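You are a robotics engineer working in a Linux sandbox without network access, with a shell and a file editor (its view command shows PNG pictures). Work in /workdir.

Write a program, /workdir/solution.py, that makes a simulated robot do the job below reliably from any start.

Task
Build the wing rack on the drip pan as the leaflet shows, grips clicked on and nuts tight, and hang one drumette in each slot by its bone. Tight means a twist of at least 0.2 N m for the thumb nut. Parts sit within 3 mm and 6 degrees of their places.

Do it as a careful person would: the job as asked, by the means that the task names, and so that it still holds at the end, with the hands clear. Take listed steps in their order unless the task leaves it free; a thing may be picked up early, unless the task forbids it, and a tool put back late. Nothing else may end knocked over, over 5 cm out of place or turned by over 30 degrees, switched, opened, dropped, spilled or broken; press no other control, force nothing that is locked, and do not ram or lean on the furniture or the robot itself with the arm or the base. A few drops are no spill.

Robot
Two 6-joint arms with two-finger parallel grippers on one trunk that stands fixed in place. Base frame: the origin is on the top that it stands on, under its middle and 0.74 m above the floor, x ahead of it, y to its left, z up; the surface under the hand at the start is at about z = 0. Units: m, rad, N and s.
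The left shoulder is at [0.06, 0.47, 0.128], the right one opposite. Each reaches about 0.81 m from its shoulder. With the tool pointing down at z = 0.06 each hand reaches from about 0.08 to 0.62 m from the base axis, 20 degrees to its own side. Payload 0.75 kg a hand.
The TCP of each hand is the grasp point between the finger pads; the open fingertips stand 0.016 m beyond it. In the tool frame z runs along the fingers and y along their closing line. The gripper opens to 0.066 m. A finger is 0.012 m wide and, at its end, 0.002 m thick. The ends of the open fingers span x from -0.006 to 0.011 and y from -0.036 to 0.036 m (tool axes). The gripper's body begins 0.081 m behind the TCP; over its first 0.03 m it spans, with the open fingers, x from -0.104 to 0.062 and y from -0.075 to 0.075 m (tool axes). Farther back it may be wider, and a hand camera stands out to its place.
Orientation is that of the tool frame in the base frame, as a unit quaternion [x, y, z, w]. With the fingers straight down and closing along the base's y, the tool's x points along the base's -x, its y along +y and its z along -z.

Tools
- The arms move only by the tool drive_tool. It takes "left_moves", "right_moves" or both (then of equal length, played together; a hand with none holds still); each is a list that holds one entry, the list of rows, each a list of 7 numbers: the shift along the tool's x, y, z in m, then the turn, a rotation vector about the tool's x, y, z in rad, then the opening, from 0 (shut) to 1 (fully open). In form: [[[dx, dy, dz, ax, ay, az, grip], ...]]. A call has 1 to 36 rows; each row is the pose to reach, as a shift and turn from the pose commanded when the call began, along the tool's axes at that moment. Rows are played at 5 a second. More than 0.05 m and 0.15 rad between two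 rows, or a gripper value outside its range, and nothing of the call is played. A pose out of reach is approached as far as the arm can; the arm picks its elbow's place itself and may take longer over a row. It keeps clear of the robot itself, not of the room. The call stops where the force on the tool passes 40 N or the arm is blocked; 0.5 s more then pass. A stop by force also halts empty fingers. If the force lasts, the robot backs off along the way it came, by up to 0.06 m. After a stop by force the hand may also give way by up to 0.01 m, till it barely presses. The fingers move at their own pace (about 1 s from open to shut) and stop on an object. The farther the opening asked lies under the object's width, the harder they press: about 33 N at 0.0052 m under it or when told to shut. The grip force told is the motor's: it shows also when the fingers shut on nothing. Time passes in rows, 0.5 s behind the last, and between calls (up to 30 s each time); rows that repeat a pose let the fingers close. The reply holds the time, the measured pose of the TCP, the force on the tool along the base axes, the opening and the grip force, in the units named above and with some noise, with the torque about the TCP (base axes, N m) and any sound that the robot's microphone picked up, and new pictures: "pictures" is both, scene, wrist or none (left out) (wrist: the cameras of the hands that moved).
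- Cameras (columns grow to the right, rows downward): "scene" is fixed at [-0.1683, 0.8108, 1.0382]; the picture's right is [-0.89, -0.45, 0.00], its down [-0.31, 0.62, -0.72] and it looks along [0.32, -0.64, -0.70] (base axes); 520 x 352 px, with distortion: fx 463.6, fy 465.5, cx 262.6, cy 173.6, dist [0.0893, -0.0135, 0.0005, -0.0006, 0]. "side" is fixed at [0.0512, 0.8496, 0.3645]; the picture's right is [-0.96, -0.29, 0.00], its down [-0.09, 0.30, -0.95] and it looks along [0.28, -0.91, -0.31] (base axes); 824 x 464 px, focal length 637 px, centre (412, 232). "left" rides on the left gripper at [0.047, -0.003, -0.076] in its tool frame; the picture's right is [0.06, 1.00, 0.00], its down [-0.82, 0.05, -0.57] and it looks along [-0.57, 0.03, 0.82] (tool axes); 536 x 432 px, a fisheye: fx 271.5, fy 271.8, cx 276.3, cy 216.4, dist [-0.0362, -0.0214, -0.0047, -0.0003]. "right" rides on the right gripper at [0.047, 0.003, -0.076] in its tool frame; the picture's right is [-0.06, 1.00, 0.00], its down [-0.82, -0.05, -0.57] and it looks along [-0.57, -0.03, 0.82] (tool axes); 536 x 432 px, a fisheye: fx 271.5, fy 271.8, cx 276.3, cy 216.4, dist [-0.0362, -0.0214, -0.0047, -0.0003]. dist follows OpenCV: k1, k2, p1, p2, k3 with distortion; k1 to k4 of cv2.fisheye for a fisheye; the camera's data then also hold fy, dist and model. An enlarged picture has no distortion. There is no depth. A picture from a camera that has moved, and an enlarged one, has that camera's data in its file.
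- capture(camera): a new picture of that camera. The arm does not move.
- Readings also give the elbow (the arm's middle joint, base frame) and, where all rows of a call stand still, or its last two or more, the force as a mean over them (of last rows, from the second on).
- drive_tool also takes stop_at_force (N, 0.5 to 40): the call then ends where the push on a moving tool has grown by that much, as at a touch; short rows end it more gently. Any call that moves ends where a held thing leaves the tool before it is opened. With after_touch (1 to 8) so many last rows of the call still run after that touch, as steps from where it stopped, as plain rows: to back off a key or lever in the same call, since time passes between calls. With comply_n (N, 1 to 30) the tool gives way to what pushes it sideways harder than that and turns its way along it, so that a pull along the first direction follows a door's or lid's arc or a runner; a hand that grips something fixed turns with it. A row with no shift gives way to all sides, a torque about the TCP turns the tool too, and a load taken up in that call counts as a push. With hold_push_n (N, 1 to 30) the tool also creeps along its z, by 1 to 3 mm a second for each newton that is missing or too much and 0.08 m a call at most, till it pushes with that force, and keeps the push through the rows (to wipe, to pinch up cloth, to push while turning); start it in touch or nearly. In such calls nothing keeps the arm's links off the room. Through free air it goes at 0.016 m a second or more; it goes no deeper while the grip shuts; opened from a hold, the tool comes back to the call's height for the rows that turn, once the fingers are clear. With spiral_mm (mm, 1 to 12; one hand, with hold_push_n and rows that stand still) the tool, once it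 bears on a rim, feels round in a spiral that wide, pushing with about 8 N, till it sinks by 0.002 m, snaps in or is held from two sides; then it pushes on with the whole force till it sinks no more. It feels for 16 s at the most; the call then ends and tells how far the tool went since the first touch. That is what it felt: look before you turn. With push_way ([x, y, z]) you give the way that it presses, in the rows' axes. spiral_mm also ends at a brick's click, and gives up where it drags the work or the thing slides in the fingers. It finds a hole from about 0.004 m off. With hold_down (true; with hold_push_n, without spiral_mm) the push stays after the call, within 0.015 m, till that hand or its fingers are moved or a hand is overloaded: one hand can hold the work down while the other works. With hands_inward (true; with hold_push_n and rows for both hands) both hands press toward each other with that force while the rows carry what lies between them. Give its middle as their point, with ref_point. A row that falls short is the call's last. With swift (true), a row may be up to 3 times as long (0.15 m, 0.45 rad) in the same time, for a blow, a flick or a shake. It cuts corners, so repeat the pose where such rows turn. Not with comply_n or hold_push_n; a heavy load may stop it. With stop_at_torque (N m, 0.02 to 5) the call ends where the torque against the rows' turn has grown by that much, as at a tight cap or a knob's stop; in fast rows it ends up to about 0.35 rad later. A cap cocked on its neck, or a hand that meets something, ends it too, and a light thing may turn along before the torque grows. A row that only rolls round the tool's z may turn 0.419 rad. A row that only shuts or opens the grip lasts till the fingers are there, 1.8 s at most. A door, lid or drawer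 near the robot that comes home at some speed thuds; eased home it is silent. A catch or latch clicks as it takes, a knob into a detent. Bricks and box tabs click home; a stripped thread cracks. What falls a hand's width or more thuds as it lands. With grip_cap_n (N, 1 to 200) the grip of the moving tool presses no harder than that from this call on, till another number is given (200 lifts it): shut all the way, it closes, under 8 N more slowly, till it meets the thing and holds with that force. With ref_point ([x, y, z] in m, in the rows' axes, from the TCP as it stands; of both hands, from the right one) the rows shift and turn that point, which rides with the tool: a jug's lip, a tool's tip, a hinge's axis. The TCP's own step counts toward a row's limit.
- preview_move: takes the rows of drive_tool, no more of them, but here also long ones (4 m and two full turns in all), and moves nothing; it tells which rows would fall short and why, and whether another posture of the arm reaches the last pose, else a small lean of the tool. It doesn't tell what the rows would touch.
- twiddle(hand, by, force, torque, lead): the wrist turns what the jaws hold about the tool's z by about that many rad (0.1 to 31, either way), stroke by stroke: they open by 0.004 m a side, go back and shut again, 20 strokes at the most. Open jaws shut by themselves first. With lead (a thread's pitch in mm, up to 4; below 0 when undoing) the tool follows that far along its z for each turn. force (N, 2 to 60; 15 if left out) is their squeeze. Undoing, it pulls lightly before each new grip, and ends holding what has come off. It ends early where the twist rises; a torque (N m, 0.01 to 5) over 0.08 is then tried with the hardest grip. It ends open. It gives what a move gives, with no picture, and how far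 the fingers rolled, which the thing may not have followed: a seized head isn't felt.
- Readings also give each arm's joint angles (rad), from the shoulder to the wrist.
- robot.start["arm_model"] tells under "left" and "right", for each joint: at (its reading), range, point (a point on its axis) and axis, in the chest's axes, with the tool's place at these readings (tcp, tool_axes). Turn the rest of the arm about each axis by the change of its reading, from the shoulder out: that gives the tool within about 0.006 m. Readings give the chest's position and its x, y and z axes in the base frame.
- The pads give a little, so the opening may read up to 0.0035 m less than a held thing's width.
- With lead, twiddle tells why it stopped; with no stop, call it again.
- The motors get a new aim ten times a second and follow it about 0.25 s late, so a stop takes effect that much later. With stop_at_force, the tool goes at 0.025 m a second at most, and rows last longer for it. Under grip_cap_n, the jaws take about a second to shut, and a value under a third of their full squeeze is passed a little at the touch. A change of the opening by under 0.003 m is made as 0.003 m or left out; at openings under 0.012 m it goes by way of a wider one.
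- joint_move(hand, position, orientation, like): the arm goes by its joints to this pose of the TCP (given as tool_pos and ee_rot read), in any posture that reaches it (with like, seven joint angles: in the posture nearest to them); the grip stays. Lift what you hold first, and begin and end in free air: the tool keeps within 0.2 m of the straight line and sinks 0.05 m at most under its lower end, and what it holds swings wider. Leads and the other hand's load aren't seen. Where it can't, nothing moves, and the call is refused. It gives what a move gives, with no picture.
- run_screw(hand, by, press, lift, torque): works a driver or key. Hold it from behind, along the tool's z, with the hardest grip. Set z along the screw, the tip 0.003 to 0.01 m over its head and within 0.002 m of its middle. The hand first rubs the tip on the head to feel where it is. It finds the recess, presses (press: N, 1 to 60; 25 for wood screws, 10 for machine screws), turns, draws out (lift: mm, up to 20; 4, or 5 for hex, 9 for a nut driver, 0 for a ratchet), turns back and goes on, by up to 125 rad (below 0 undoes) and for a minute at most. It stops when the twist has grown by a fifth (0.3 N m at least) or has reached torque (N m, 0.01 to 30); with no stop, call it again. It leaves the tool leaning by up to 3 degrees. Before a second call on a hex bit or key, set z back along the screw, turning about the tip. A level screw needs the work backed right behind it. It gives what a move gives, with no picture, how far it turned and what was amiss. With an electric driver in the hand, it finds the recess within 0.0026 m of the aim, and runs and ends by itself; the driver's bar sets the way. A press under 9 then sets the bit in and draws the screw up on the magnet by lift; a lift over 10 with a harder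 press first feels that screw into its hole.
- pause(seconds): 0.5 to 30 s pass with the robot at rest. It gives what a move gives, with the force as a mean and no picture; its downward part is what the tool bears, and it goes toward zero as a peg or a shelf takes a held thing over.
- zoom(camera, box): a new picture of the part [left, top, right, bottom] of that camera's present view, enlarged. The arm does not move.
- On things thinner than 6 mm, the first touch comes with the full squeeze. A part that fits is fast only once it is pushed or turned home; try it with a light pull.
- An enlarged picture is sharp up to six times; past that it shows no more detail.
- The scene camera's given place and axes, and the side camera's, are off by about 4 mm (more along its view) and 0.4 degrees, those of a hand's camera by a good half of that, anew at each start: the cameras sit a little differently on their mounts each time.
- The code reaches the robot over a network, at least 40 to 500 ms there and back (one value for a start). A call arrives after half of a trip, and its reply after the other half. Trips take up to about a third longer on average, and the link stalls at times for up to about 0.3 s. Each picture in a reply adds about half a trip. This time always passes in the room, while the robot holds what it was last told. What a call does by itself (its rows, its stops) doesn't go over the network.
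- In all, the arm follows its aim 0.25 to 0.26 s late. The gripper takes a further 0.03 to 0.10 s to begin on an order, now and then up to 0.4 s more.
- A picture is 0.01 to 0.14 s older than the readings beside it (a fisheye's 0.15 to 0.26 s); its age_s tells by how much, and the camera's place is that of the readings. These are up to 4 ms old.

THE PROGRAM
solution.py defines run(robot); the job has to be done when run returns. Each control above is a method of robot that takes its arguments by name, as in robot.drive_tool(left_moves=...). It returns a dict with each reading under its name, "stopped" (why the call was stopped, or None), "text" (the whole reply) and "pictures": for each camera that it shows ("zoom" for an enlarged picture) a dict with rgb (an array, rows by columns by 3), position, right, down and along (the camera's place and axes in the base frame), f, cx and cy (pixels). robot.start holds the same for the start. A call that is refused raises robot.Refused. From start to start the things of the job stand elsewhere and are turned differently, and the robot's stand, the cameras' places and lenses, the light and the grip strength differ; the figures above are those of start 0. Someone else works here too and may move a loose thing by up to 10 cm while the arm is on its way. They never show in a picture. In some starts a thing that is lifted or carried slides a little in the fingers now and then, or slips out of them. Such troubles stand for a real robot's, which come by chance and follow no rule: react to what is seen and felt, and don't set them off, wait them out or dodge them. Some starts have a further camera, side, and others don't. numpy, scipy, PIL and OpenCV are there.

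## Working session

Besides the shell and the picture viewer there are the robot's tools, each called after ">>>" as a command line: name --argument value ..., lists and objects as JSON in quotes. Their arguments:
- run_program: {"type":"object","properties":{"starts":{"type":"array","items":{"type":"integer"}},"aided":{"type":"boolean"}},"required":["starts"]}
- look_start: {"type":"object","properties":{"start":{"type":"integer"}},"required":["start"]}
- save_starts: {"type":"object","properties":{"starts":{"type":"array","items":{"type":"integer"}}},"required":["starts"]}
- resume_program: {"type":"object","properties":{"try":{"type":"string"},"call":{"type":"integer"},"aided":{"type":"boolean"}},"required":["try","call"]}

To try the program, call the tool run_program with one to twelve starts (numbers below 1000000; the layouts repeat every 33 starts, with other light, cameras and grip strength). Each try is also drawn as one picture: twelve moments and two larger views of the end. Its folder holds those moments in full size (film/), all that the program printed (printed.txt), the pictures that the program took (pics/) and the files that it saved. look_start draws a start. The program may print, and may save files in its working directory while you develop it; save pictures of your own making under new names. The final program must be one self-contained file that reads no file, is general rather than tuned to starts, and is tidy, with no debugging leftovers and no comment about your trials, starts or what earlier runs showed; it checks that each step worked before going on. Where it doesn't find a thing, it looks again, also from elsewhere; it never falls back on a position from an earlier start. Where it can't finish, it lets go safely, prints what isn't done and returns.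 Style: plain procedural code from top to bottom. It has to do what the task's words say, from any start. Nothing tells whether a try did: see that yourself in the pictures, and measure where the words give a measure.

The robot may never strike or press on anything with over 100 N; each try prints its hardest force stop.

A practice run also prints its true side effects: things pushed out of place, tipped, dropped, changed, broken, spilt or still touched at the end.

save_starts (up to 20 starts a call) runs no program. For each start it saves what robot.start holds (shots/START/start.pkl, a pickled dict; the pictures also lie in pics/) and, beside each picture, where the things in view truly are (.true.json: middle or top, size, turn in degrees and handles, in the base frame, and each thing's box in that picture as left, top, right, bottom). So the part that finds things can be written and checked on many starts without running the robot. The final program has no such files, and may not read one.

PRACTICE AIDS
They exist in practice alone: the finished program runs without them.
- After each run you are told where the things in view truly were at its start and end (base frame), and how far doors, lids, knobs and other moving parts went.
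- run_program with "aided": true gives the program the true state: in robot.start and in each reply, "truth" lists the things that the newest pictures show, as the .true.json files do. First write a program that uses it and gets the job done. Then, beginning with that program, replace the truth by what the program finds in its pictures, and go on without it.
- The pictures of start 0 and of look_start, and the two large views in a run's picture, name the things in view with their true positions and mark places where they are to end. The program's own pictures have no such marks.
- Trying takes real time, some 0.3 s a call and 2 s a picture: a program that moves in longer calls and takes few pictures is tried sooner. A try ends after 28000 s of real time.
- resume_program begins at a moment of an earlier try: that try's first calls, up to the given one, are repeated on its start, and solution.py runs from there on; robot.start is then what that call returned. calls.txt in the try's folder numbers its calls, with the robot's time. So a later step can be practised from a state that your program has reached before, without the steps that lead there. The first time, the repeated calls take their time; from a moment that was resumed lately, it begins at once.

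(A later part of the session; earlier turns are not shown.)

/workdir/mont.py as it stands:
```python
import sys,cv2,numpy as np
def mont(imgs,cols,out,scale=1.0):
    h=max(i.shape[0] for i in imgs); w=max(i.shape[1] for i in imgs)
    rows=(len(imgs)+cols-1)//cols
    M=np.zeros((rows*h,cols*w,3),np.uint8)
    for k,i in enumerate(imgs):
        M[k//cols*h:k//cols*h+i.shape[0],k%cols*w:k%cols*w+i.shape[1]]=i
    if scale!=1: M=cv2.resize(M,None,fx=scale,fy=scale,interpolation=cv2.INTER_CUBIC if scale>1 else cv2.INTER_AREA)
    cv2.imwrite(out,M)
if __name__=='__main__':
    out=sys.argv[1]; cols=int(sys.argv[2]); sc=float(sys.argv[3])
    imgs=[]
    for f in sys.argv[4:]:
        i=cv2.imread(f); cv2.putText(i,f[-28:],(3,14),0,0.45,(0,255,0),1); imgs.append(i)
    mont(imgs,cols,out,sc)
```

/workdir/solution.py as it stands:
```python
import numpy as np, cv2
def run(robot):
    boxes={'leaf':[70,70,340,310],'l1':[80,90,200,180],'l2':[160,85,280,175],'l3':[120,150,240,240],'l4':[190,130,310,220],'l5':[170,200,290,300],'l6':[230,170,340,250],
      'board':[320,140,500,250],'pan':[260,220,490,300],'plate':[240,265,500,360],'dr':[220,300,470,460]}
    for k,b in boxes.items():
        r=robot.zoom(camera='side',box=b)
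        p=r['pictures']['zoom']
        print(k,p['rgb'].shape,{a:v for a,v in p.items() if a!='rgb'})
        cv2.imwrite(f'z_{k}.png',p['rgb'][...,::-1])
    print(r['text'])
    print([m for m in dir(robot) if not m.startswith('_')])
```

>>> run_program --starts '[0]' --aided true

```text
start 0: the program ran to its end; ended at 2 s after 11 calls; force stops 0; side effects: none; picture: runs/003_start0/film.png
truly, at the start (base frame, m): drip pan middle [0.373, -0.04, 0.019], turned -90.0 degrees; steam cup middle [0.094, -0.151, 0.014], turned -116.0 degrees; rack post middle [0.416, -0.235, 0.07], turned -93.0 degrees; rack post middle [0.504, -0.24, 0.07], turned -93.0 degrees; slotted rack plate middle [0.321, 0.145, 0.03], turned -90.0 degrees; glazed drumette middle [0.192, 0.358, 0.047], turned 104.0 degrees; glazed drumette middle [0.207, 0.298, 0.047], turned 171.0 degrees; glazed drumette middle [0.256, 0.374, 0.047], turned -122.0 degrees; glazed drumette middle [0.272, 0.314, 0.047], turned -55.0 degrees; glazed drumette middle [0.321, 0.391, 0.047], turned 12.0 degrees; glazed drumette middle [0.336, 0.331, 0.047], turned 79.0 degrees; glazed drumette middle [0.285, -0.425, 0.047], turned 144.0 degrees; glazed drumette middle [0.309, -0.482, 0.047], turned -149.0 degrees; glazed drumette middle [0.346, -0.4, 0.047], turned -82.0 degrees; glazed drumette middle [0.371, -0.456, 0.047], turned -15.0 degrees; glazed drumette middle [0.407, -0.373, 0.047], turned 52.0 degrees
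truly, at the end (base frame, m): drip pan middle [0.373, -0.04, 0.019], turned -90.0 degrees; steam cup middle [0.094, -0.151, 0.014], turned -116.0 degrees; rack post middle [0.416, -0.235, 0.07], turned -93.0 degrees; rack post middle [0.504, -0.24, 0.07], turned -93.0 degrees; slotted rack plate middle [0.321, 0.145, 0.03], turned -90.0 degrees; glazed drumette middle [0.192, 0.358, 0.047], turned 104.0 degrees; glazed drumette middle [0.207, 0.298, 0.047], turned 171.0 degrees; glazed drumette middle [0.256, 0.374, 0.047], turned -122.0 degrees; glazed drumette middle [0.272, 0.314, 0.047], turned -55.0 degrees; glazed drumette middle [0.321, 0.391, 0.047], turned 12.0 degrees; glazed drumette middle [0.336, 0.331, 0.047], turned 79.0 degrees; glazed drumette middle [0.285, -0.425, 0.047], turned 144.0 degrees; glazed drumette middle [0.309, -0.482, 0.047], turned -149.0 degrees; glazed drumette middle [0.346, -0.4, 0.047], turned -82.0 degrees; glazed drumette middle [0.371, -0.456, 0.047], turned -15.0 degrees; glazed drumette middle [0.407, -0.373, 0.047], turned 52.0 degrees
   ]), 'down': array([-0.0904,  0.2957, -0.951 ]), 'along': array([ 0.278 , -0.9095, -0.3092]), 'f': 3286.2, 'cx': 1814.3, 'cy': 732.1, 'age_s': 0.131}
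l2 (464, 824, 3) {'position': array([0.0512, 0.8496, 0.3645]), 'right': array([-0.9563, -0.2923,  0.    ]), 'down': array([-0.0904,  0.2957, -0.951 ]), 'along': array([ 0.278 , -0.9095, -0.3092]), 'f': 3286.2, 'cx': 1401.9, 'cy': 757.9, 'age_s': 0.117}
l3 (464, 824, 3) {'position': array([0.0512, 0.8496, 0.3645]), 'right': array([-0.9563, -0.2923,  0.    ]), 'down': array([-0.0904,  0.2957, -0.951 ]), 'along': array([ 0.278 , -0.9095, -0.3092]), 'f': 3286.2, 'cx': 1608.1, 'cy': 422.8, 'age_s': 0.117}
l4 (464, 824, 3) {'position': array([0.0512, 0.8496, 0.3645]), 'right': array([-0.9563, -0.2923,  0.    ]), 'down': array([-0.0904,  0.2957, -0.951 ]), 'along': array([ 0.278 , -0.9095, -0.3092]), 'f': 3286.2, 'cx': 1247.2, 'cy': 525.9, 'age_s': 0.116}
l5 (464, 824, 3) {'position': array([0.0512, 0.8496, 0.3645]), 'right': array([-0.9563, -0.2923,  0.    ]), 'down': array([-0.0904,  0.2957, -0.951 ]), 'along': array([ 0.278 , -0.9095, -0.3092]), 'f': 2957.6, 'cx': 1256.5, 'cy': 148.5, 'age_s': 0.116}
l6 (464, 824, 3) {'position': array([0.0512, 0.8496, 0.3645]), 'right': array([-0.9563, -0.2923,  0.    ]), 'down': array([-0.0904,  0.2957, -0.951 ]), 'along': array([ 0.278 , -0.9095, -0.3092]), 'f': 3697.0, 'cx': 1148.6, 'cy': 359.6, 'age_s': 0.102}
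board (464, 824, 3) {'position': array([0.0512, 0.8496, 0.3645]), 'right': array([-0.9563, -0.2923,  0.    ]), 'down': array([-0.0904,  0.2957, -0.951 ]), 'along': array([ 0.278 , -0.9095, -0.3092]), 'f': 2688.7, 'cx': 420.4, 'cy': 388.1, 'age_s': 0.122}
pan (464, 824, 3) {'position': array([0.0512, 0.8496, 0.3645]), 'right': array([-0.9563, -0.2923,  0.    ]), 'down': array([-0.0904,  0.2957, -0.951 ]), 'along': array([ 0.278 , -0.9095, -0.3092]), 'f': 2283.6, 'cx': 544.6, 'cy': 131.7, 'age_s': 0.131}
plate (464, 824, 3) {'position': array([0.0512, 0.8496, 0.3645]), 'right': array([-0.9563, -0.2923,  0.    ]), 'down': array([-0.0904,  0.2957, -0.951 ]), 'along': array([ 0.278 , -0.9095, -0.3092]), 'f': 2020.1, 'cx': 545.1, 'cy': -23.1, 'age_s': 0.117}
dr (464, 824, 3) {'position': array([0.0512, 0.8496, 0.3645]), 'right': array([-0.9563, -0.2923,  0.    ]), 'down': array([-0.0904,  0.2957, -0.951 ]), 'along': array([ 0.278 , -0.9095, -0.3092]), 'f': 1848.5, 'cx': 606.3, 'cy': -197.2, 'age_s': 0.127}
2.90 times; it has an f, cx and cy of its own
['Refused', 'start']
```

```bash
cd /workdir; ls -R runs/003_start0 | head -50; cd runs/003_start0; python3 ../../mont.py ../../v/a.png 2 1 z_l1.png z_l2.png z_l3.png z_l4.png z_l5.png z_l6.png;  python3 ../../mont.py ../../v/b.png 2 1 z_board.png z_pan.png z_plate.png z_dr.png
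```

```text
runs/003_start0:
calls.txt
film
film.png
pics
printed.txt
solution.py
z_board.png
z_dr.png
z_l1.png
z_l2.png
z_l3.png
z_l4.png
z_l5.png
z_l6.png
z_leaf.png
z_pan.png
z_plate.png

runs/003_start0/film:
00_0s.png
01_0s.png
02_0s.png
03_0s.png
04_0s.png
05_0s.png
06_2s.png
07_2s.png
08_2s.png
09_2s.png
10_2s.png
11_2s.png

runs/003_start0/pics:
000_left.json
000_left.png
000_right.json
000_right.png
000_scene.json
000_scene.png
000_side.json
000_side.png
001_zoom.json
001_zoom.png
002_zoom.json
002_zoom.png
003_zoom.json
003_zoom.png
004_zoom.json
004_zoom.png
```

View /workdir/v/a.png

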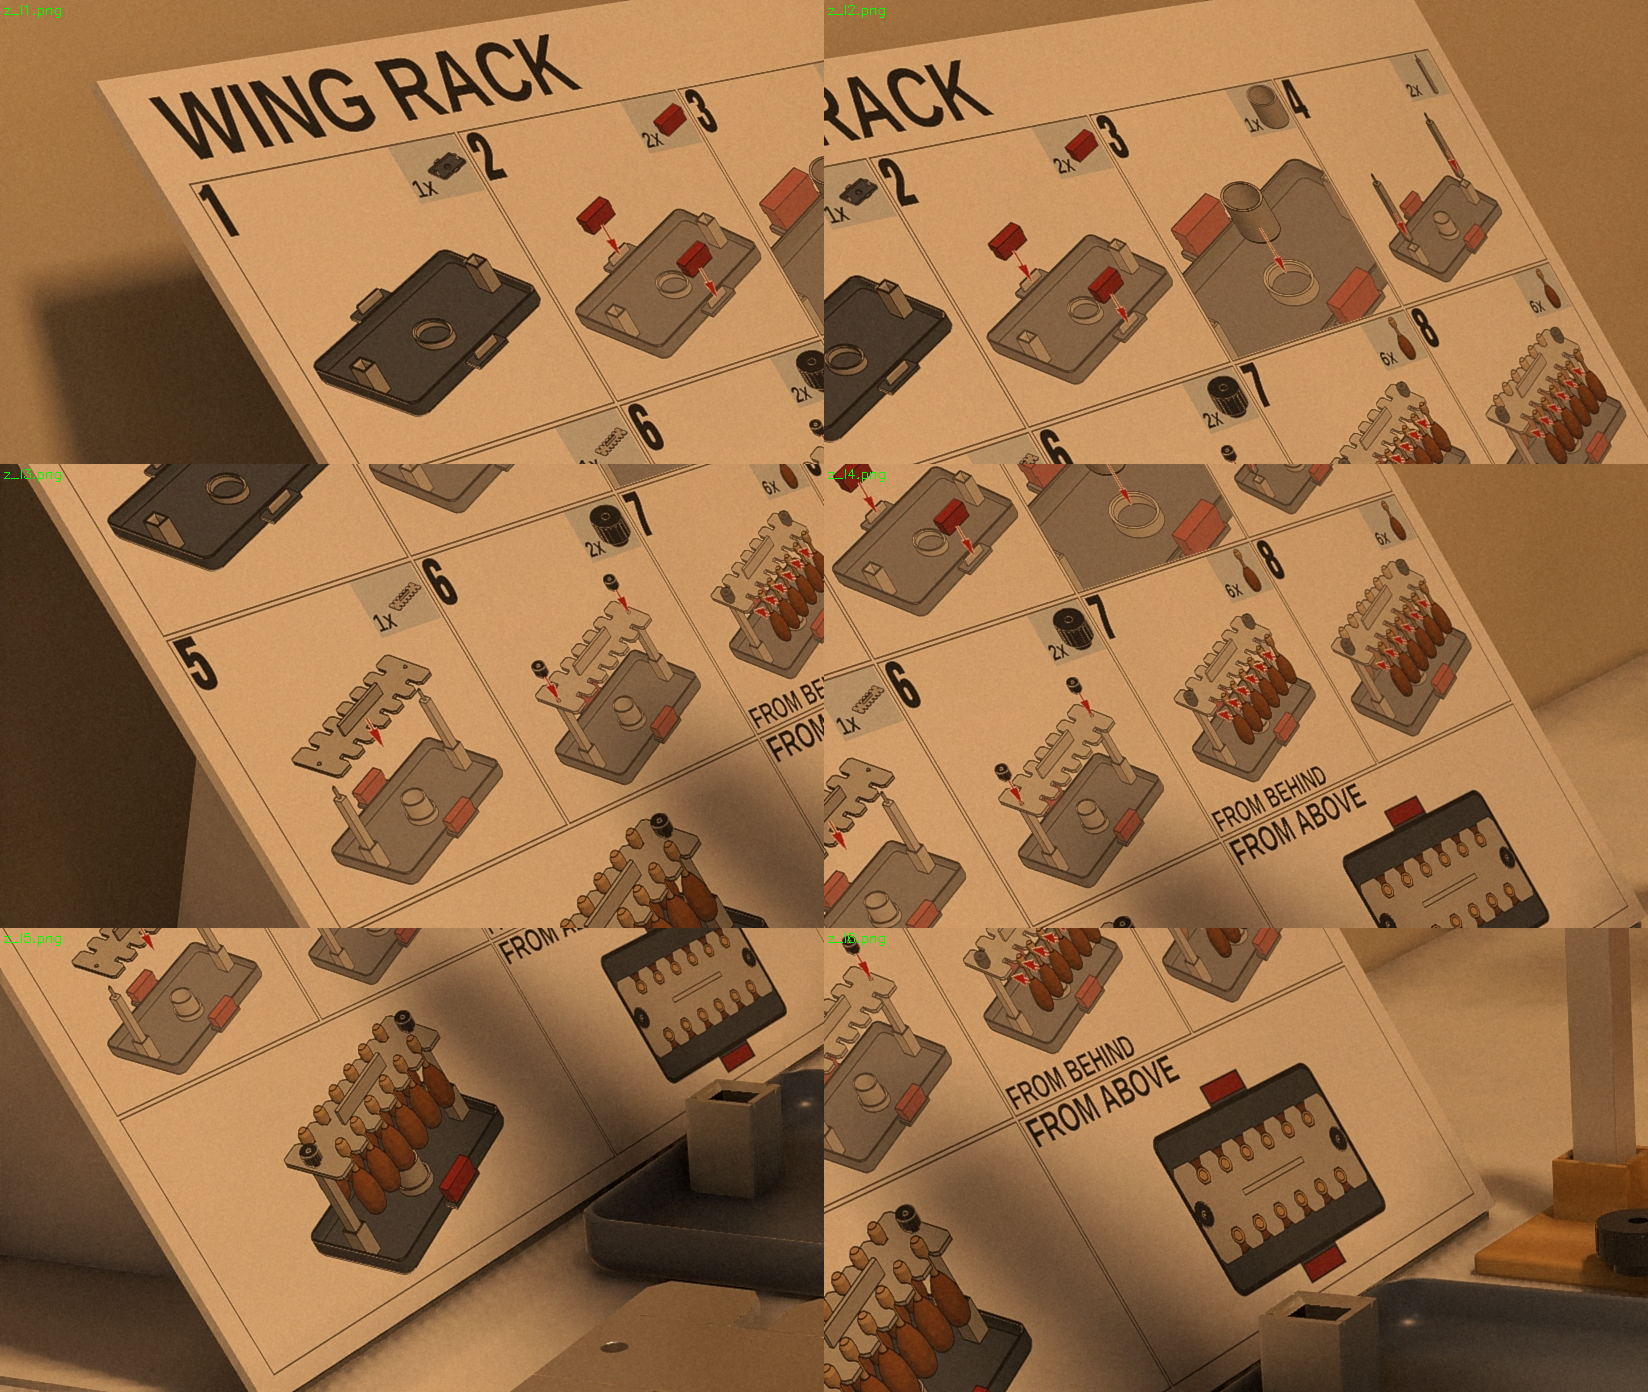

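View /workdir/v/b.png

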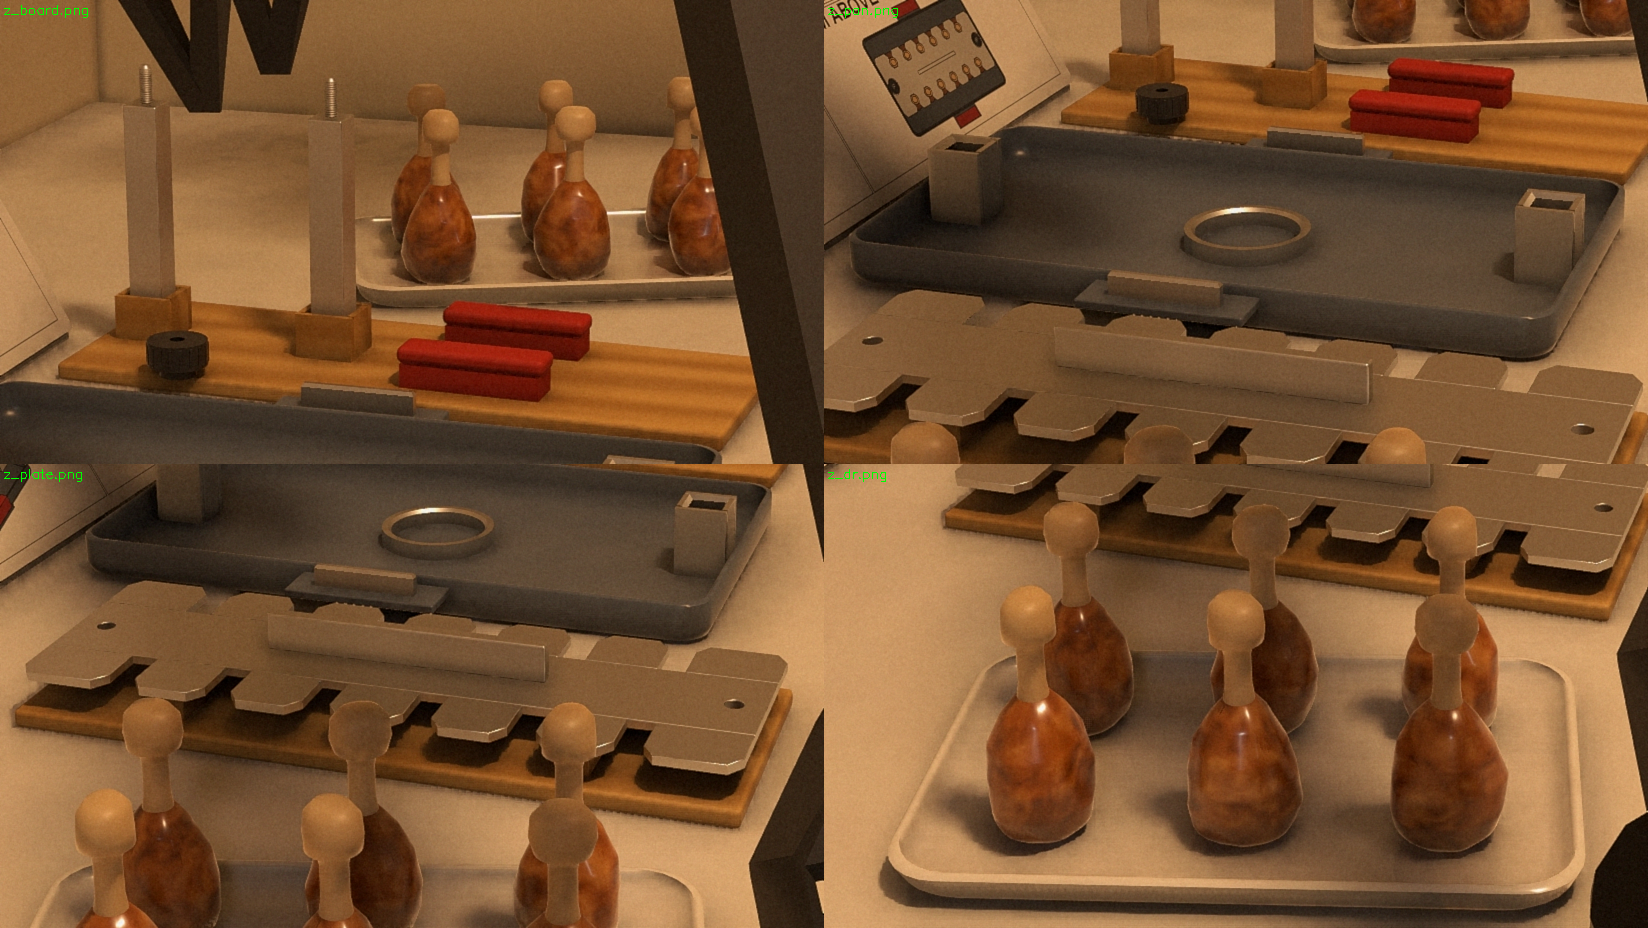

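```bash
cd /workdir; python3 mont.py v/a.png 3 1 shots/{0,3,6}/pics/000_left.png shots/{0,3,6}/pics/000_right.png; cat runs/003_start0/calls.txt; python3 - <<'E'
import pickle,numpy as np
np.set_printoptions(precision=3,suppress=True,linewidth=200)
for s in range(0,33,2):
    st=pickle.load(open(f'shots/{s}/start.pkl','rb'))
    p=st['pictures']
    print(s,st['left_tool_pos'],st['right_tool_pos'],st['left_grip_width'],[(k,p[k]['rgb'].shape[:2],p[k]['f']) for k in p],p['scene']['position'],p['left']['dist'])
E
```

```text
1 0.2 s zoom
2 0.4 s zoom
3 0.6 s zoom
4 0.8 s zoom
5 1.0 s zoom
6 1.2 s zoom
7 1.4 s zoom
8 1.7 s zoom
9 1.9 s zoom
10 2.1 s zoom
11 2.3 s zoom
0 [0.3458, 0.0641, 0.2066] [0.2902, -0.3018, 0.3395] 0.0659 [('scene', (352, 520), 463.6), ('right', (432, 536), 271.5), ('left', (432, 536), 271.5), ('side', (464, 824), 637.4)] [-0.168  0.811  1.038] [-0.036 -0.021 -0.005 -0.   ]
2 [0.3399, 0.0934, 0.2068] [0.2766, -0.2214, 0.3169] 0.066 [('scene', (352, 520), 467.1), ('right', (432, 536), 271.5), ('left', (432, 536), 271.5), ('side', (464, 824), 637.4)] [-0.329  1.131  1.304] [-0.036 -0.021 -0.005 -0.   ]
4 [0.3274, 0.1332, 0.2542] [0.3734, -0.1847, 0.2085] 0.066 [('scene', (352, 520), 467.1), ('right', (432, 536), 271.5), ('left', (432, 536), 271.5), ('side', (464, 824), 603.6)] [-0.421  0.939  0.809] [-0.036 -0.021 -0.005 -0.   ]
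6 [0.3162, 0.1593, 0.2642] [0.2594, -0.1253, 0.273] 0.066 [('scene', (352, 520), 351.6), ('right', (432, 536), 271.5), ('left', (432, 536), 271.5), ('side', (464, 824), 637.4)] [ 0.084 -0.455  0.921] [-0.036 -0.021 -0.005 -0.   ]
8 [0.2836, 0.0533, 0.2666] [0.3396, -0.3473, 0.3214] 0.066 [('scene', (352, 520), 467.1), ('right', (432, 536), 271.5), ('left', (432, 536), 271.5), ('side', (464, 824), 637.4)] [-0.601  0.832  1.353] [-0.036 -0.021 -0.005 -0.   ]
10 [0.3796, 0.1735, 0.2072] [0.3087, -0.1728, 0.2823] 0.066 [('scene', (352, 520), 467.1), ('right', (432, 536), 271.5), ('left', (432, 536), 271.5), ('side', (464, 824), 637.4)] [-0.253  0.873  0.988] [-0.036 -0.021 -0.005 -0.   ]
12 [0.3398, 0.0955, 0.2421] [0.3229, -0.1415, 0.2369] 0.0659 [('scene', (352, 520), 337.7), ('right', (432, 536), 271.5), ('left', (432, 536), 271.5), ('side', (464, 824), 637.4)] [-0.121  0.588  0.869] [-0.036 -0.021 -0.005 -0.   ]
14 [0.3374, 0.1017, 0.207] [0.3681, -0.1965, 0.2084] 0.066 [('scene', (352, 520), 467.1), ('right', (432, 536), 271.5), ('left', (432, 536), 271.5), ('side', (464, 824), 637.4)] [-0.485  0.873  1.423] [-0.036 -0.021 -0.005 -0.   ]
16 [0.3327, 0.1169, 0.2081] [0.3258, -0.1347, 0.2573] 0.0661 [('scene', (352, 520), 366.6), ('right', (432, 536), 271.5), ('left', (432, 536), 271.5), ('side', (464, 824), 612.2)] [ 0.144 -0.491  0.908] [-0.036 -0.021 -0.005 -0.   ]
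18 [0.2874, -0.0044, 0.2062] [0.2899, -0.3021, 0.3379] 0.0661 [('scene', (352, 520), 467.1), ('right', (432, 536), 271.5), ('left', (432, 536), 271.5), ('side', (464, 824), 594.3)] [-0.663  1.066  1.042] [-0.036 -0.021 -0.005 -0.   ]
20 [0.3452, 0.0689, 0.2064] [0.3093, -0.1703, 0.2302] 0.0659 [('scene', (352, 520), 467.1), ('right', (432, 536), 271.5), ('left', (432, 536), 271.5), ('side', (464, 824), 637.4)] [-0.904  1.289  1.57 ] [-0.036 -0.021 -0.005 -0.   ]
22 [0.3338, 0.115, 0.254] [0.3181, -0.1534, 0.2483] 0.066 [('scene', (352, 520), 467.1), ('right', (432, 536), 271.5), ('left', (432, 536), 271.5), ('side', (464, 824), 637.4)] [-0.605  0.961  1.337] [-0.036 -0.021 -0.005 -0.   ]
24 [0.3385, 0.0971, 0.2071] [0.3242, -0.1376, 0.208] 0.066 [('scene', (352, 520), 425.6), ('right', (432, 536), 271.5), ('left', (432, 536), 271.5), ('side', (464, 824), 637.4)] [-0.173  0.487  0.951] [-0.036 -0.021 -0.005 -0.   ]
26 [0.3384, 0.0991, 0.207] [0.3305, -0.1223, 0.255] 0.066 [('scene', (352, 520), 467.1), ('right', (432, 536), 271.5), ('left', (432, 536), 271.5), ('side', (464, 824), 637.4)] [-0.473  1.247  1.136] [-0.036 -0.021 -0.005 -0.   ]
28 [0.3176, 0.1551, 0.2463] [0.3583, -0.2121, 0.2089] 0.0659 [('scene', (352, 520), 467.1), ('right', (432, 536), 271.5), ('left', (432, 536), 271.5), ('side', (464, 824), 637.4)] [-0.296  0.735  1.155] [-0.036 -0.021 -0.005 -0.   ]
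30 [0.3418, 0.0847, 0.2076] [0.3508, -0.2264, 0.2387] 0.066 [('scene', (352, 520), 467.1), ('right', (432, 536), 271.5), ('left', (432, 536), 271.5), ('side', (464, 824), 637.4)] [-0.317  0.807  1.575] [-0.036 -0.021 -0.005 -0.   ]
32 [0.2869, 0.0166, 0.2065] [0.2869, -0.2076, 0.3068] 0.066 [('scene', (352, 520), 467.1), ('right', (432, 536), 271.5), ('left', (432, 536), 271.5), ('side', (464, 824), 637.4)] [-0.338  0.895  1.478] [-0.036 -0.021 -0.005 -0.   ]
```

View /workdir/v/a.png

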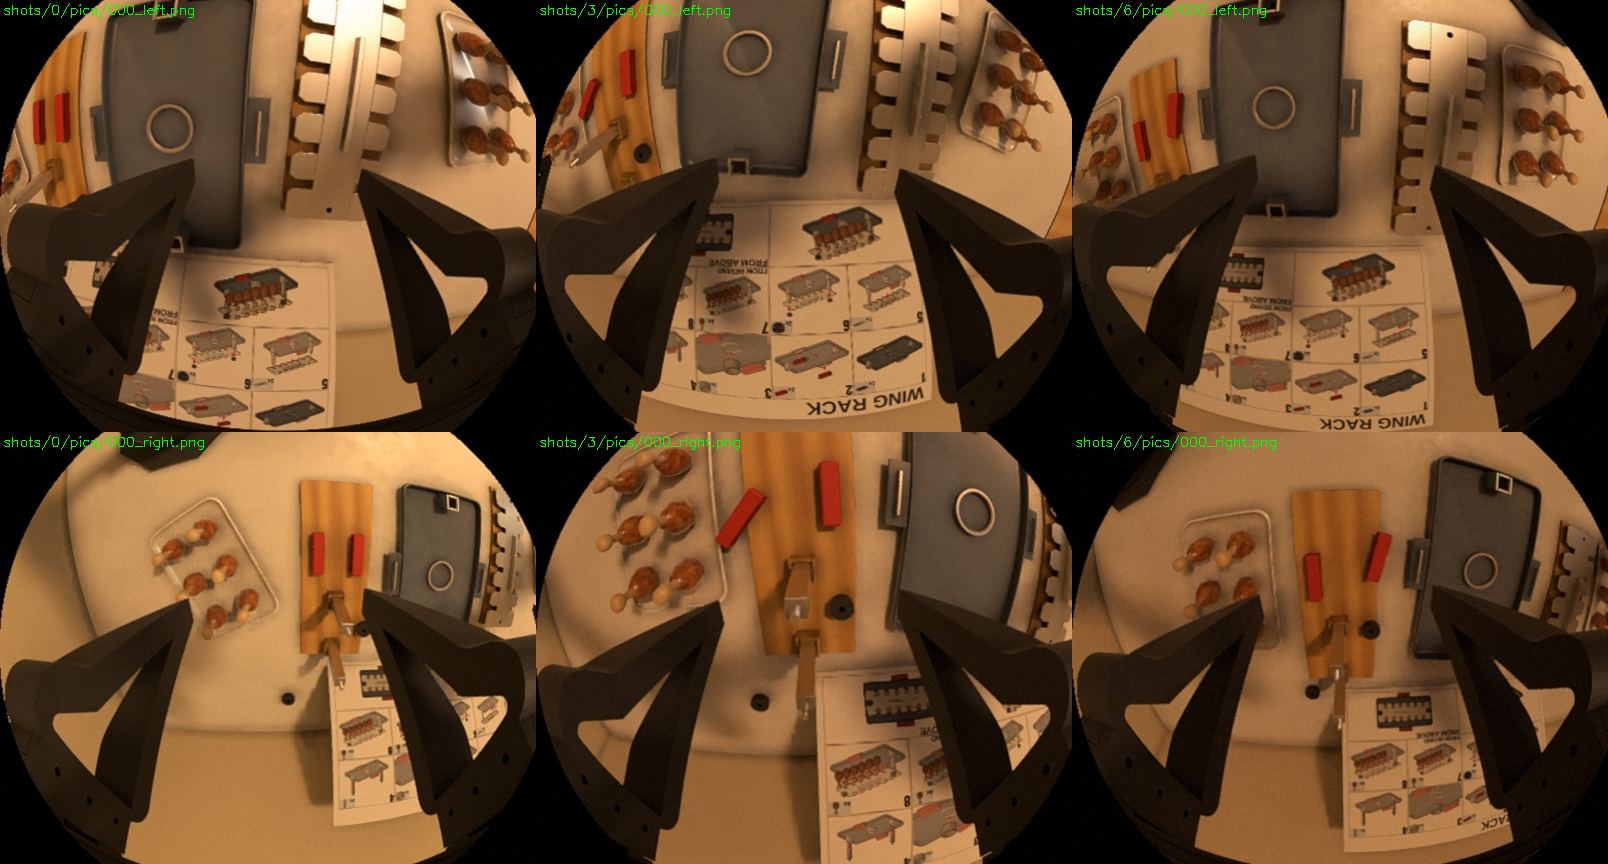

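```bash
cd /workdir; cat > explore_head.py <<'E'
import numpy as np, cv2, pickle, time
from scipy.spatial.transform import Rotation as Rot
np.set_printoptions(precision=4,suppress=True,linewidth=200)
LOG=[]
S={}
def down(yaw=0.0,pitch=0.0):
    R0=np.array([[-1,0,0],[0,1,0],[0,0,-1.]])
    return Rot.from_euler('z',yaw,degrees=True).as_matrix()@R0@Rot.from_euler('y',pitch,degrees=True).as_matrix()
def meas(h):
    r=S['r']; return np.array(r[h+'_tool_pos']),Rot.from_quat(r[h+'_ee_rot']).as_matrix()
def call(name,tag='',**k):
    r=getattr(S['robot'],name)(**k)
    if 'left_tool_pos' in r: S['r']=r
    LOG.append((name,tag,k,r,{h:(S[h][0].copy(),S[h][1].copy()) for h in('left','right')}))
    return r
def go(h,p,R,grip=1.0,step=0.03,turn=0.12,hold=0,tag='',**k):
    p0,R0=S[h]; p=np.array(p,float)
    d=R0.T@(p-p0); w=Rot.from_matrix(R0.T@R).as_rotvec()
    n=int(max(1,np.ceil(np.linalg.norm(d)/step),np.ceil(np.linalg.norm(w)/turn)))
    rows=[[*map(float,d*i/n),*map(float,w*i/n),grip] for i in range(1,n+1)]
    rows+= [rows[-1]]*hold
    S[h]=(p,R)
    r=call('drive_tool',tag,**{h+'_moves':[rows]},**k)
    pm,Rm=meas(h)
    print(tag,h,'cmd',p,'err mm',(pm-p)*1000,'deg',Rot.from_matrix(Rm@R.T).as_rotvec(degrees=True).round(2),'F',r[h+'_ft_force'],'t',r['time'],r['stopped'])
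    return r
def begin(robot):
    S['robot']=robot; S['r']=robot.start
    for h in('left','right'): S[h]=meas(h)
    LOG.append(('start','',{},robot.start,{}))
def save():
    pickle.dump(LOG,open('log.pkl','wb'))
E
cat explore_head.py > solution.py; cat >> solution.py <<'E'
def run(robot):
    begin(robot)
    try:
        print([k for k in robot.start], robot.start['truth'] if 'truth' in robot.start else None)
        r=call('pause',seconds=1); print(r['text'])
        go('left',S['left'][0],S['left'][1],hold=2)
        go('right',S['right'][0],S['right'][1],hold=2)
        go('left',[0.3,0.33,0.25],down(0),hold=2)
        t=time.time()
        for p,y,pi in [([0.37,-0.04,0.2],0,0),([0.37,-0.04,0.12],0,0),([0.28,-0.04,0.12],0,0),([0.44,-0.04,0.12],0,0),([0.37,-0.04,0.2],45,0),([0.37,-0.04,0.2],90,0),([0.37,-0.1,0.16],90,0),([0.37,0.02,0.12],90,0),([0.37,-0.04,0.2],135,0),([0.37,-0.04,0.2],45,0),([0.37,-0.04,0.2],-45,0),([0.37,-0.04,0.2],-90,0),([0.37,-0.04,0.2],0,0),([0.37,-0.04,0.2],0,20),([0.37,-0.04,0.2],0,-20),([0.35,-0.2,0.22],0,0),([0.35,-0.35,0.2],0,0)]:
            r=go('right',p,down(y,pi),hold=2)
            r=call('capture',camera='right')
        print(r['text'], time.time()-t)
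        for b in ([0,0,536,432],[134,0,402,216],[200,100,300,180],[0,100,150,250]):
            r=call('zoom',camera='right',box=b); print(r['text'][-300:]); p=r['pictures']['zoom']; print(p['rgb'].shape,{a:v for a,v in p.items() if a!='rgb'})
        for p,y,pi in [([0.37,-0.04,0.2],0,0),([0.37,-0.04,0.12],0,0),([0.37,-0.04,0.2],-45,0),([0.37,-0.04,0.2],-90,0),([0.37,0.04,0.16],-90,0),([0.37,-0.04,0.2],0,0),([0.37,-0.04,0.2],60,0),([0.33,0.14,0.2],0,0),([0.33,0.14,0.12],0,0),([0.33,0.14,0.12],-90,0)]:
            r=go('left',p,down(y,pi),hold=2)
            r=call('capture',camera='left')
        print(r['text'], r.get('truth'))
    finally: save()
E
```

```text
(no output)
```

>>> run_program --starts '[0]' --aided true

```text
start 0: the program ran to its end; ended at 80 s after 62 calls; force stops 0; side effects: none; picture: runs/004_start0/film.png
truly, at the start (base frame, m): drip pan middle [0.373, -0.04, 0.019], turned -90.0 degrees; steam cup middle [0.094, -0.151, 0.014], turned -116.0 degrees; rack post middle [0.416, -0.235, 0.07], turned -93.0 degrees; rack post middle [0.504, -0.24, 0.07], turned -93.0 degrees; slotted rack plate middle [0.321, 0.145, 0.03], turned -90.0 degrees; glazed drumette middle [0.192, 0.358, 0.047], turned 104.0 degrees; glazed drumette middle [0.207, 0.298, 0.047], turned 171.0 degrees; glazed drumette middle [0.256, 0.374, 0.047], turned -122.0 degrees; glazed drumette middle [0.272, 0.314, 0.047], turned -55.0 degrees; glazed drumette middle [0.321, 0.391, 0.047], turned 12.0 degrees; glazed drumette middle [0.336, 0.331, 0.047], turned 79.0 degrees; glazed drumette middle [0.285, -0.425, 0.047], turned 144.0 degrees; glazed drumette middle [0.309, -0.482, 0.047], turned -149.0 degrees; glazed drumette middle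 [0.346, -0.4, 0.047], turned -82.0 degrees; glazed drumette middle [0.371, -0.456, 0.047], turned -15.0 degrees; glazed drumette middle [0.407, -0.373, 0.047], turned 52.0 degrees
truly, at the end (base frame, m): drip pan middle [0.373, -0.04, 0.019], turned -90.0 degrees; steam cup middle [0.094, -0.151, 0.014], turned -116.0 degrees; rack post middle [0.416, -0.235, 0.07], turned -93.0 degrees; rack post middle [0.504, -0.24, 0.07], turned -93.0 degrees; slotted rack plate middle [0.321, 0.145, 0.03], turned -90.0 degrees; glazed drumette middle [0.192, 0.358, 0.047], turned 104.0 degrees; glazed drumette middle [0.207, 0.298, 0.047], turned 171.0 degrees; glazed drumette middle [0.256, 0.374, 0.047], turned -122.0 degrees; glazed drumette middle [0.272, 0.314, 0.047], turned -55.0 degrees; glazed drumette middle [0.321, 0.391, 0.047], turned 12.0 degrees; glazed drumette middle [0.336, 0.331, 0.047], turned 79.0 degrees; glazed drumette middle [0.285, -0.425, 0.047], turned 144.0 degrees; glazed drumette middle [0.309, -0.482, 0.047], turned -149.0 degrees; glazed drumette middle [0.346, -0.4, 0.047], turned -82.0 degrees; glazed drumette middle [0.371, -0.456, 0.047], turned -15.0 degrees; glazed drumette middle [0.407, -0.373, 0.047], turned 52.0 degrees
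-0.46 -0.11] F [0.6, -0.4, 0.9] t 75.8 None
 left cmd [0.33 0.14 0.12] err mm [-12.7  62.7  12.2] deg [-0.57 -0.41  0.65] F [-0.4, 0.2, 0.8] t 79.8 None
taken [{'name': 'drip pan', 'centre': [0.373, -0.04, 0.019], 'size': [0.216, 0.31, 0.038], 'yaw': -90.0, 'tilt': 0, 'foot_top_z': [0.0, 0.038]}, {'name': 'steam cup', 'centre': [0.094, -0.151, 0.014], 'size': [0.045, 0.045, 0.028], 'yaw': -116.0, 'tilt': 0, 'foot_top_z': [0.0, 0.028]}, {'name': 'rack post', 'centre': [0.416, -0.235, 0.07], 'size': [0.016, 0.016, 0.124], 'yaw': -93.0, 'tilt': 0, 'foot_top_z': [0.008, 0.132]}, {'name': 'rack post', 'centre': [0.504, -0.24, 0.07], 'size': [0.016, 0.016, 0.124], 'yaw': -93.0, 'tilt': 0, 'foot_top_z': [0.008, 0.132]}, {'name': 'slotted rack plate', 'centre': [0.321, 0.145, 0.03], 'size': [0.102, 0.298, 0.02], 'yaw': -90.0, 'tilt': 0, 'foot_top_z': [0.02, 0.04]}, {'name': 'glazed drumette', 'centre': [0.192, 0.358, 0.047], 'size': [0.036, 0.036, 0.084], 'yaw': 104.0, 'tilt': 0, 'foot_top_z': [0.005, 0.089]}, {'name': 'glazed drumette', 'centre': [0.207, 0.298, 0.047], 'size': [0.036, 0.036, 0.084], 'yaw': 171.0, 'tilt': 0, 'foot_top_z': [0.005, 0.089]}, {'name': 'glazed drumette', 'centre': [0.256, 0.374, 0.047], 'size': [0.036, 0.036, 0.084], 'yaw': -122.0, 'tilt': 0, 'foot_top_z': [0.005, 0.089]}, {'name': 'glazed drumette', 'centre': [0.272, 0.314, 0.047], 'size': [0.036, 0.036, 0.084], 'yaw': -55.0, 'tilt': 0, 'foot_top_z': [0.005, 0.089]}, {'name': 'glazed drumette', 'centre': [0.321, 0.391, 0.047], 'size': [0.036, 0.036, 0.084], 'yaw': 12.0, 'tilt': 0, 'foot_top_z': [0.005, 0.089]}, {'name': 'glazed drumette', 'centre': [0.336, 0.331, 0.047], 'size': [0.036, 0.036, 0.084], 'yaw': 79.0, 'tilt': 0, 'foot_top_z': [0.005, 0.089]}, {'name': 'glazed drumette', 'centre': [0.285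, -0.425, 0.047], 'size': [0.036, 0.036, 0.084], 'yaw': 144.0, 'tilt': 0, 'foot_top_z': [0.005, 0.089]}, {'name': 'glazed drumette', 'centre': [0.309, -0.482, 0.047], 'size': [0.036, 0.036, 0.084], 'yaw': -149.0, 'tilt': 0, 'foot_top_z': [0.005, 0.089]}, {'name': 'glazed drumette', 'centre': [0.346, -0.4, 0.047], 'size': [0.036, 0.036, 0.084], 'yaw': -82.0, 'tilt': 0, 'foot_top_z': [0.005, 0.089]}, {'name': 'glazed drumette', 'centre': [0.371, -0.456, 0.047], 'size': [0.036, 0.036, 0.084], 'yaw': -15.0, 'tilt': 0, 'foot_top_z': [0.005, 0.089]}, {'name': 'glazed drumette', 'centre': [0.407, -0.373, 0.047], 'size': [0.036, 0.036, 0.084], 'yaw': 52.0, 'tilt': 0, 'foot_top_z': [0.005, 0.089]}]
```

```bash
cd /workdir; cut -c1-330 runs/004_start0/printed.txt; python3 - <<'E'
import pickle
L=pickle.load(open('/workdir/runs/004_start0/log.pkl','rb'))
for i,(n,tag,k,r,c) in enumerate(L):
    if n=='drive_tool' and ('\n' in r['text']):
        ex=[l for l in r['text'].split('\n') if not l.startswith(('left_','right_','chest','time'))]
        if ex: print(i,ex)
print(L[6][3]['text'], L[6][3].keys(), L[7][3].keys())
E
```

```text
['stopped', 'text', 'time', 'left_tool_pos', 'left_ee_rot', 'left_ft_force', 'left_wrist_torque', 'left_grip_width', 'left_gripper_force', 'left_joint angles', 'left_elbow', 'right_tool_pos', 'right_ee_rot', 'right_ft_force', 'right_wrist_torque', 'right_grip_width', 'right_gripper_force', 'right_joint angles', 'right_elbow', 'c
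time: 1.7
left_tool_pos: [0.3455, 0.0639, 0.2066]
left_ee_rot: [0.004, 1.0, 0.009, -0.008]
left_ft_force: [0.7, -1.0, 0.8]
left_mean force: [0.62, -0.92, 0.47]
left_wrist_torque: [0.08, -0.03, 0.0]
left_grip_width: 0.0659
left_gripper_force: 0.1
left_joint angles: [0.956, 0.543, 0.0, 0.855, 0.003, 1.77, 0.948]
left_elbow: [0.179, 0.302, 0.3541]
right_tool_pos: [0.2904, -0.3021, 0.3395]
right_ee_rot: [-0.001, 1.0, -0.007, -0.007]
right_ft_force: [0.0, -0.6, -0.5]
right_mean force: [0.12, -0.05, -0.27]
right_wrist_torque: [0.03, 0.01, 0.02]
right_grip_width: 0.0659
right_gripper_force: 0.1
right_joint angles: [0.632, -0.169, 0.0, 1.382, -0.002, 1.95, 0.628]
right_elbow: [0.066, -0.4652, 0.434]
chest position: [0.0002, -0.0, 0.1279]
chest axes: [[1.0, 0.0, 0.0], [0.0, 1.0, 0.0], [0.0, 0.0, 1.0]]
 left cmd [0.3458 0.0641 0.2066] err mm [-0.3 -0.1 -0.1] deg [0.   0.11 0.  ] F [0.0, -0.9, 0.3] t 2.9 None
 right cmd [ 0.2902 -0.3018  0.3395] err mm [ 0.2 -0.3  0. ] deg [-0.12 -0.   -0.11] F [-0.6, 1.2, -0.1] t 4.2 None
 left cmd [0.3  0.33 0.25] err mm [ 3.1 -0.8  0. ] deg [-0.23  0.11 -0.11] F [1.9, -2.3, 1.4] t 7.2 None
 right cmd [ 0.37 -0.04  0.2 ] err mm [ 2.3  0.3 -3.4] deg [-0.69  0.11  0.  ] F [-4.0, -5.6, -2.2] t 10.4 None
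 right cmd [ 0.37 -0.04  0.12] err mm [  2.9   0.8 -13.7] deg [-1.26  0.46 -0.11] F [4.4, 5.4, 0.2] t 12.3 None
 right cmd [ 0.28 -0.04  0.12] err mm [ 1.4  2.3 -8.3] deg [-1.26  0.23  0.  ] F [1.5, 3.3, 0.7] t 14.1 None
 right cmd [ 0.44 -0.04  0.12] err mm [-3.7  2.5 -3.9] deg [-0.69  0.11 -0.46] F [-1.5, -2.6, -1.0] t 16.1 None
 right cmd [ 0.37 -0.04  0.2 ] err mm [-1.7 -1.3 -6.8] deg [-1.3   0.45 -0.69] F [-1.4, -2.2, -1.7] t 18.7 None
 right cmd [ 0.37 -0.04  0.2 ] err mm [ -1.7   0.1 -12.1] deg [-1.3   0.49 -0.81] F [5.0, 6.7, 2.0] t 21.3 None
 right cmd [ 0.37 -0.1   0.16] err mm [-4.5  2.3 -8.1] deg [-1.13  0.49 -0.32] F [3.2, 4.5, 1.0] t 23.2 None
 right cmd [0.37 0.02 0.12] err mm [-3.1 -6.2 -6.1] deg [-0.89  0.24  0.  ] F [-2.5, -3.2, -1.3] t 25.1 None
 right cmd [ 0.37 -0.04  0.2 ] err mm [ -5.   -1.9 -11.4] deg [-1.65  0.81 -0.18] F [-1.2, -1.4, -2.2] t 27.7 None
 right cmd [ 0.37 -0.04  0.2 ] err mm [-5.  -1.6 -6.7] deg [-0.79  0.42  0.39] F [-1.4, -2.3, -1.8] t 31.7 None
 right cmd [ 0.37 -0.04  0.2 ] err mm [-4.9 -2.  -6.9] deg [-0.8   0.46  0.44] F [-0.4, -1.5, -0.4] t 35.8 None
 right cmd [ 0.37 -0.04  0.2 ] err mm [-4.2 -1.5 -5.8] deg [-0.65  0.32  0.49] F [2.3, 4.7, 1.8] t 38.4 None
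 right cmd [ 0.37 -0.04  0.2 ] err mm [-4.8 -3.1 -4.9] deg [-1.15  0.34 -0.23] F [-2.5, -3.1, -2.8] t 42.4 None
 right cmd [ 0.37 -0.04  0.2 ] err mm [-5.6 -4.9 -6.4] deg [ -1.34 -11.05   0.35] F [-1.9, -2.0, 1.2] t 43.6 None
 right cmd [ 0.37 -0.04  0.2 ] err mm [-3.4 -2.9 -9.5] deg [ -1.06 -11.1    0.05] F [3.2, 4.7, 1.0] t 46.1 None
 right cmd [ 0.35 -0.2   0.22] err mm [-8.6 -1.2 -8.9] deg [ -0.57 -11.59  -0.23] F [2.8, 2.5, 1.0] t 48.5 None
 right cmd [ 0.35 -0.35  0.2 ] err mm [-6.7 -2.  -5.2] deg [  0.   -11.48  -0.34] F [2.8, 1.4, 0.7] t 50.9 None
taken 59.21681809425354
0.46 times; it has an f, cx and cy of its own
(536, 536, 3) {'position': array([ 0.2826, -0.3478,  0.26  ]), 'right': array([0.0641, 0.9978, 0.0127]), 'down': array([ 0.686 , -0.0533,  0.7256]), 'along': array([ 0.7248, -0.0378, -0.688 ]), 'f': 125.0, 'cx': 267.8, 'cy': 267.8, 'age_s': 0.199}
1.20 times; it has an f, cx and cy of its own
(536, 536, 3) {'position': array([ 0.2826, -0.3478,  0.2599]), 'right': array([0.0641, 0.9978, 0.0127]), 'down': array([ 0.686 , -0.0533,  0.7255]), 'along': array([ 0.7247, -0.0378, -0.688 ]), 'f': 325.9, 'cx': 292.4, 'cy': 490.3, 'age_s': 0.189}
4.85 times; it has an f, cx and cy of its own
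(536, 536, 3) {'position': array([ 0.2826, -0.3478,  0.2599]), 'right': array([0.0642, 0.9978, 0.0126]), 'down': array([ 0.6861, -0.0533,  0.7255]), 'along': array([ 0.7247, -0.0379, -0.688 ]), 'f': 1316.8, 'cx': 411.8, 'cy': 670.9, 'age_s': 0.188}
0.46 times; it has an f, cx and cy of its own
(536, 536, 3) {'position': array([ 0.2825, -0.3478,  0.2599]), 'right': array([0.0642, 0.9978, 0.0126]), 'down': array([ 0.6861, -0.0533,  0.7255]), 'along': array([ 0.7247, -0.0379, -0.6881]), 'f': 125.0, 'cx': 267.8, 'cy': 267.8, 'age_s': 0.178}
 left cmd [ 0.37 -0.04  0.2 ] err mm [-11.3  65.2   5.8] deg [ 0.34  0.34 -0.11] F [-1.8, 3.0, -1.2] t 54.7 None
 left cmd [ 0.37 -0.04  0.12] err mm [-10.3  63.6  -0.4] deg [0.8  0.46 0.  ] F [3.9, -5.6, 1.2] t 56.6 None
 left cmd [ 0.37 -0.04  0.2 ] err mm [-11.6  65.8  10.2] deg [-0.09 -0.21  0.59] F [-2.6, 5.0, -1.6] t 59.3 None
 left cmd [ 0.37 -0.04  0.2 ] err mm [-11.7  64.8  11.7] deg [-0.16 -0.    0.65] F [-0.6, 1.3, 1.3] t 61.9 None
 left cmd [0.37 0.04 0.16] err mm [-13.9  63.8   2.2] deg [0.49 0.49 0.32] F [2.6, -4.7, 0.6] t 63.8 None
 left cmd [ 0.37 -0.04  0.2 ] err mm [-11.   65.4  10.5] deg [-0.11  0.11  0.11] F [-1.7, 2.7, -0.2] t 67.9 None
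 left cmd [ 0.37 -0.04  0.2 ] err mm [-11.3  63.9  12.1] deg [-0.45 -0.13  0.  ] F [-0.2, -0.1, -0.3] t 70.9 None
 left cmd [0.33 0.14 0.2 ] err mm [-14.1  61.6   6.5] deg [0.23 0.11 0.11] F [3.1, -3.6, 0.3] t 74.0 None
 left cmd [0.33 0.14 0.12] err mm [-12.1  61.1  15.6] deg [-0.92 -0.46 -0.11] F [0.6, -0.4, 0.9] t 75.8 None
 left cmd [0.33 0.14 0.12] err mm [-12.7  62.7  12.2] deg [-0.57 -0.41  0.65] F [-0.4, 0.2, 0.8] t 79.8 None
taken [{'name': 'drip pan', 'centre': [0.373, -0.04, 0.019], 'size': [0.216, 0.31, 0.038], 'yaw': -90.0, 'tilt': 0, 'foot_top_z': [0.0, 0.038]}, {'name': 'steam cup', 'centre': [0.094, -0.151, 0.014], 'size': [0.045, 0.045, 0.028], 'yaw': -116.0, 'tilt': 0, 'foot_top_z': [0.0, 0.028]}, {'name': 'rack post', 'centre': [0.416, -0.
2 ["left joints allow a turn about the tool's z of: [4.014, -2.094]"]
3 ["right joints allow a turn about the tool's z of: [2.269, -3.665]"]
4 ["left joints allow a turn about the tool's z of: [3.491, -2.443]"]
5 ["right joints allow a turn about the tool's z of: [2.094, -4.014]"]
7 ["right joints allow a turn about the tool's z of: [2.094, -4.014]"]
9 ["right joints allow a turn about the tool's z of: [1.92, -4.014]"]
11 ['right hand out of reach, approached as far as the arm can: row 6 (row 6: the arm is stretched; short by 0.005 m and 0.0 rad)', "right joints allow a turn about the tool's z of: [2.094, -3.84]"]
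13 ["right joints allow a turn about the tool's z of: [2.793, -3.142]"]
15 ["right joints allow a turn about the tool's z of: [3.665, -2.443]"]
17 ["right joints allow a turn about the tool's z of: [3.665, -2.269]"]
19 ['right hand out of reach, approached as far as the arm can: row 5 (row 5: the arm is stretched; short by 0.003 m and 0.0 rad)', "right joints allow a turn about the tool's z of: [3.491, -2.443]"]
21 ["right joints allow a turn about the tool's z of: [4.363, -1.571]"]
23 ["right joints allow a turn about the tool's z of: [2.793, -3.142]"]
25 ["right joints allow a turn about the tool's z of: [1.222, -4.712]"]
27 ["right joints allow a turn about the tool's z of: [0.524, -5.585]"]
29 ["right joints allow a turn about the tool's z of: [2.094, -4.014]"]
31 ['right hand out of reach, approached as far as the arm can: row 2 (row 2: the arm is stretched; short by 0.001 m and 0.087 rad)', "right joints allow a turn about the tool's z of: [2.094, -4.014]"]
33 ["right joints allow a turn about the tool's z of: [1.745, -4.189]"]
35 ["right joints allow a turn about the tool's z of: [2.094, -3.84]"]
37 ["right joints allow a turn about the tool's z of: [2.443, -3.491]"]
43 ['left hand out of reach, approached as far as the arm can: row 11 (row 11: the arm is stretched; short by 0.007 m and 0.0 rad)', "left joints allow a turn about the tool's z of: [4.014, -1.92]"]
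45 ["left joints allow a turn about the tool's z of: [4.014, -1.92]"]
47 ["left joints allow a turn about the tool's z of: [3.142, -2.793]"]
49 ["left joints allow a turn about the tool's z of: [2.443, -3.491]"]
51 ["left joints allow a turn about the tool's z of: [2.269, -3.665]"]
53 ["left joints allow a turn about the tool's z of: [4.014, -1.92]"]
55 ["left joints allow a turn about the tool's z of: [5.061, -0.873]"]
57 ["left joints allow a turn about the tool's z of: [3.84, -2.269]"]
59 ["left joints allow a turn about the tool's z of: [3.84, -2.269]"]
61 ["left joints allow a turn about the tool's z of: [2.269, -3.84]"]
taken dict_keys(['stopped', 'text', 'taken', 'truth', 'pictures']) dict_keys(['stopped', 'text', 'time', 'left_tool_pos', 'left_ee_rot', 'left_ft_force', 'left_mean force', 'left_wrist_torque', 'left_grip_width', 'left_gripper_force', 'left_joint angles', 'left_elbow', 'right_tool_pos', 'right_ee_rot', 'right_ft_force', 'right_mean force', 'right_wrist_torque', 'right_grip_width', 'right_gripper_force', 'right_joint angles', 'right_elbow', "right joints allow a turn about the tool's z of", 'chest position', 'chest axes', 'truth', 'pictures'])
```

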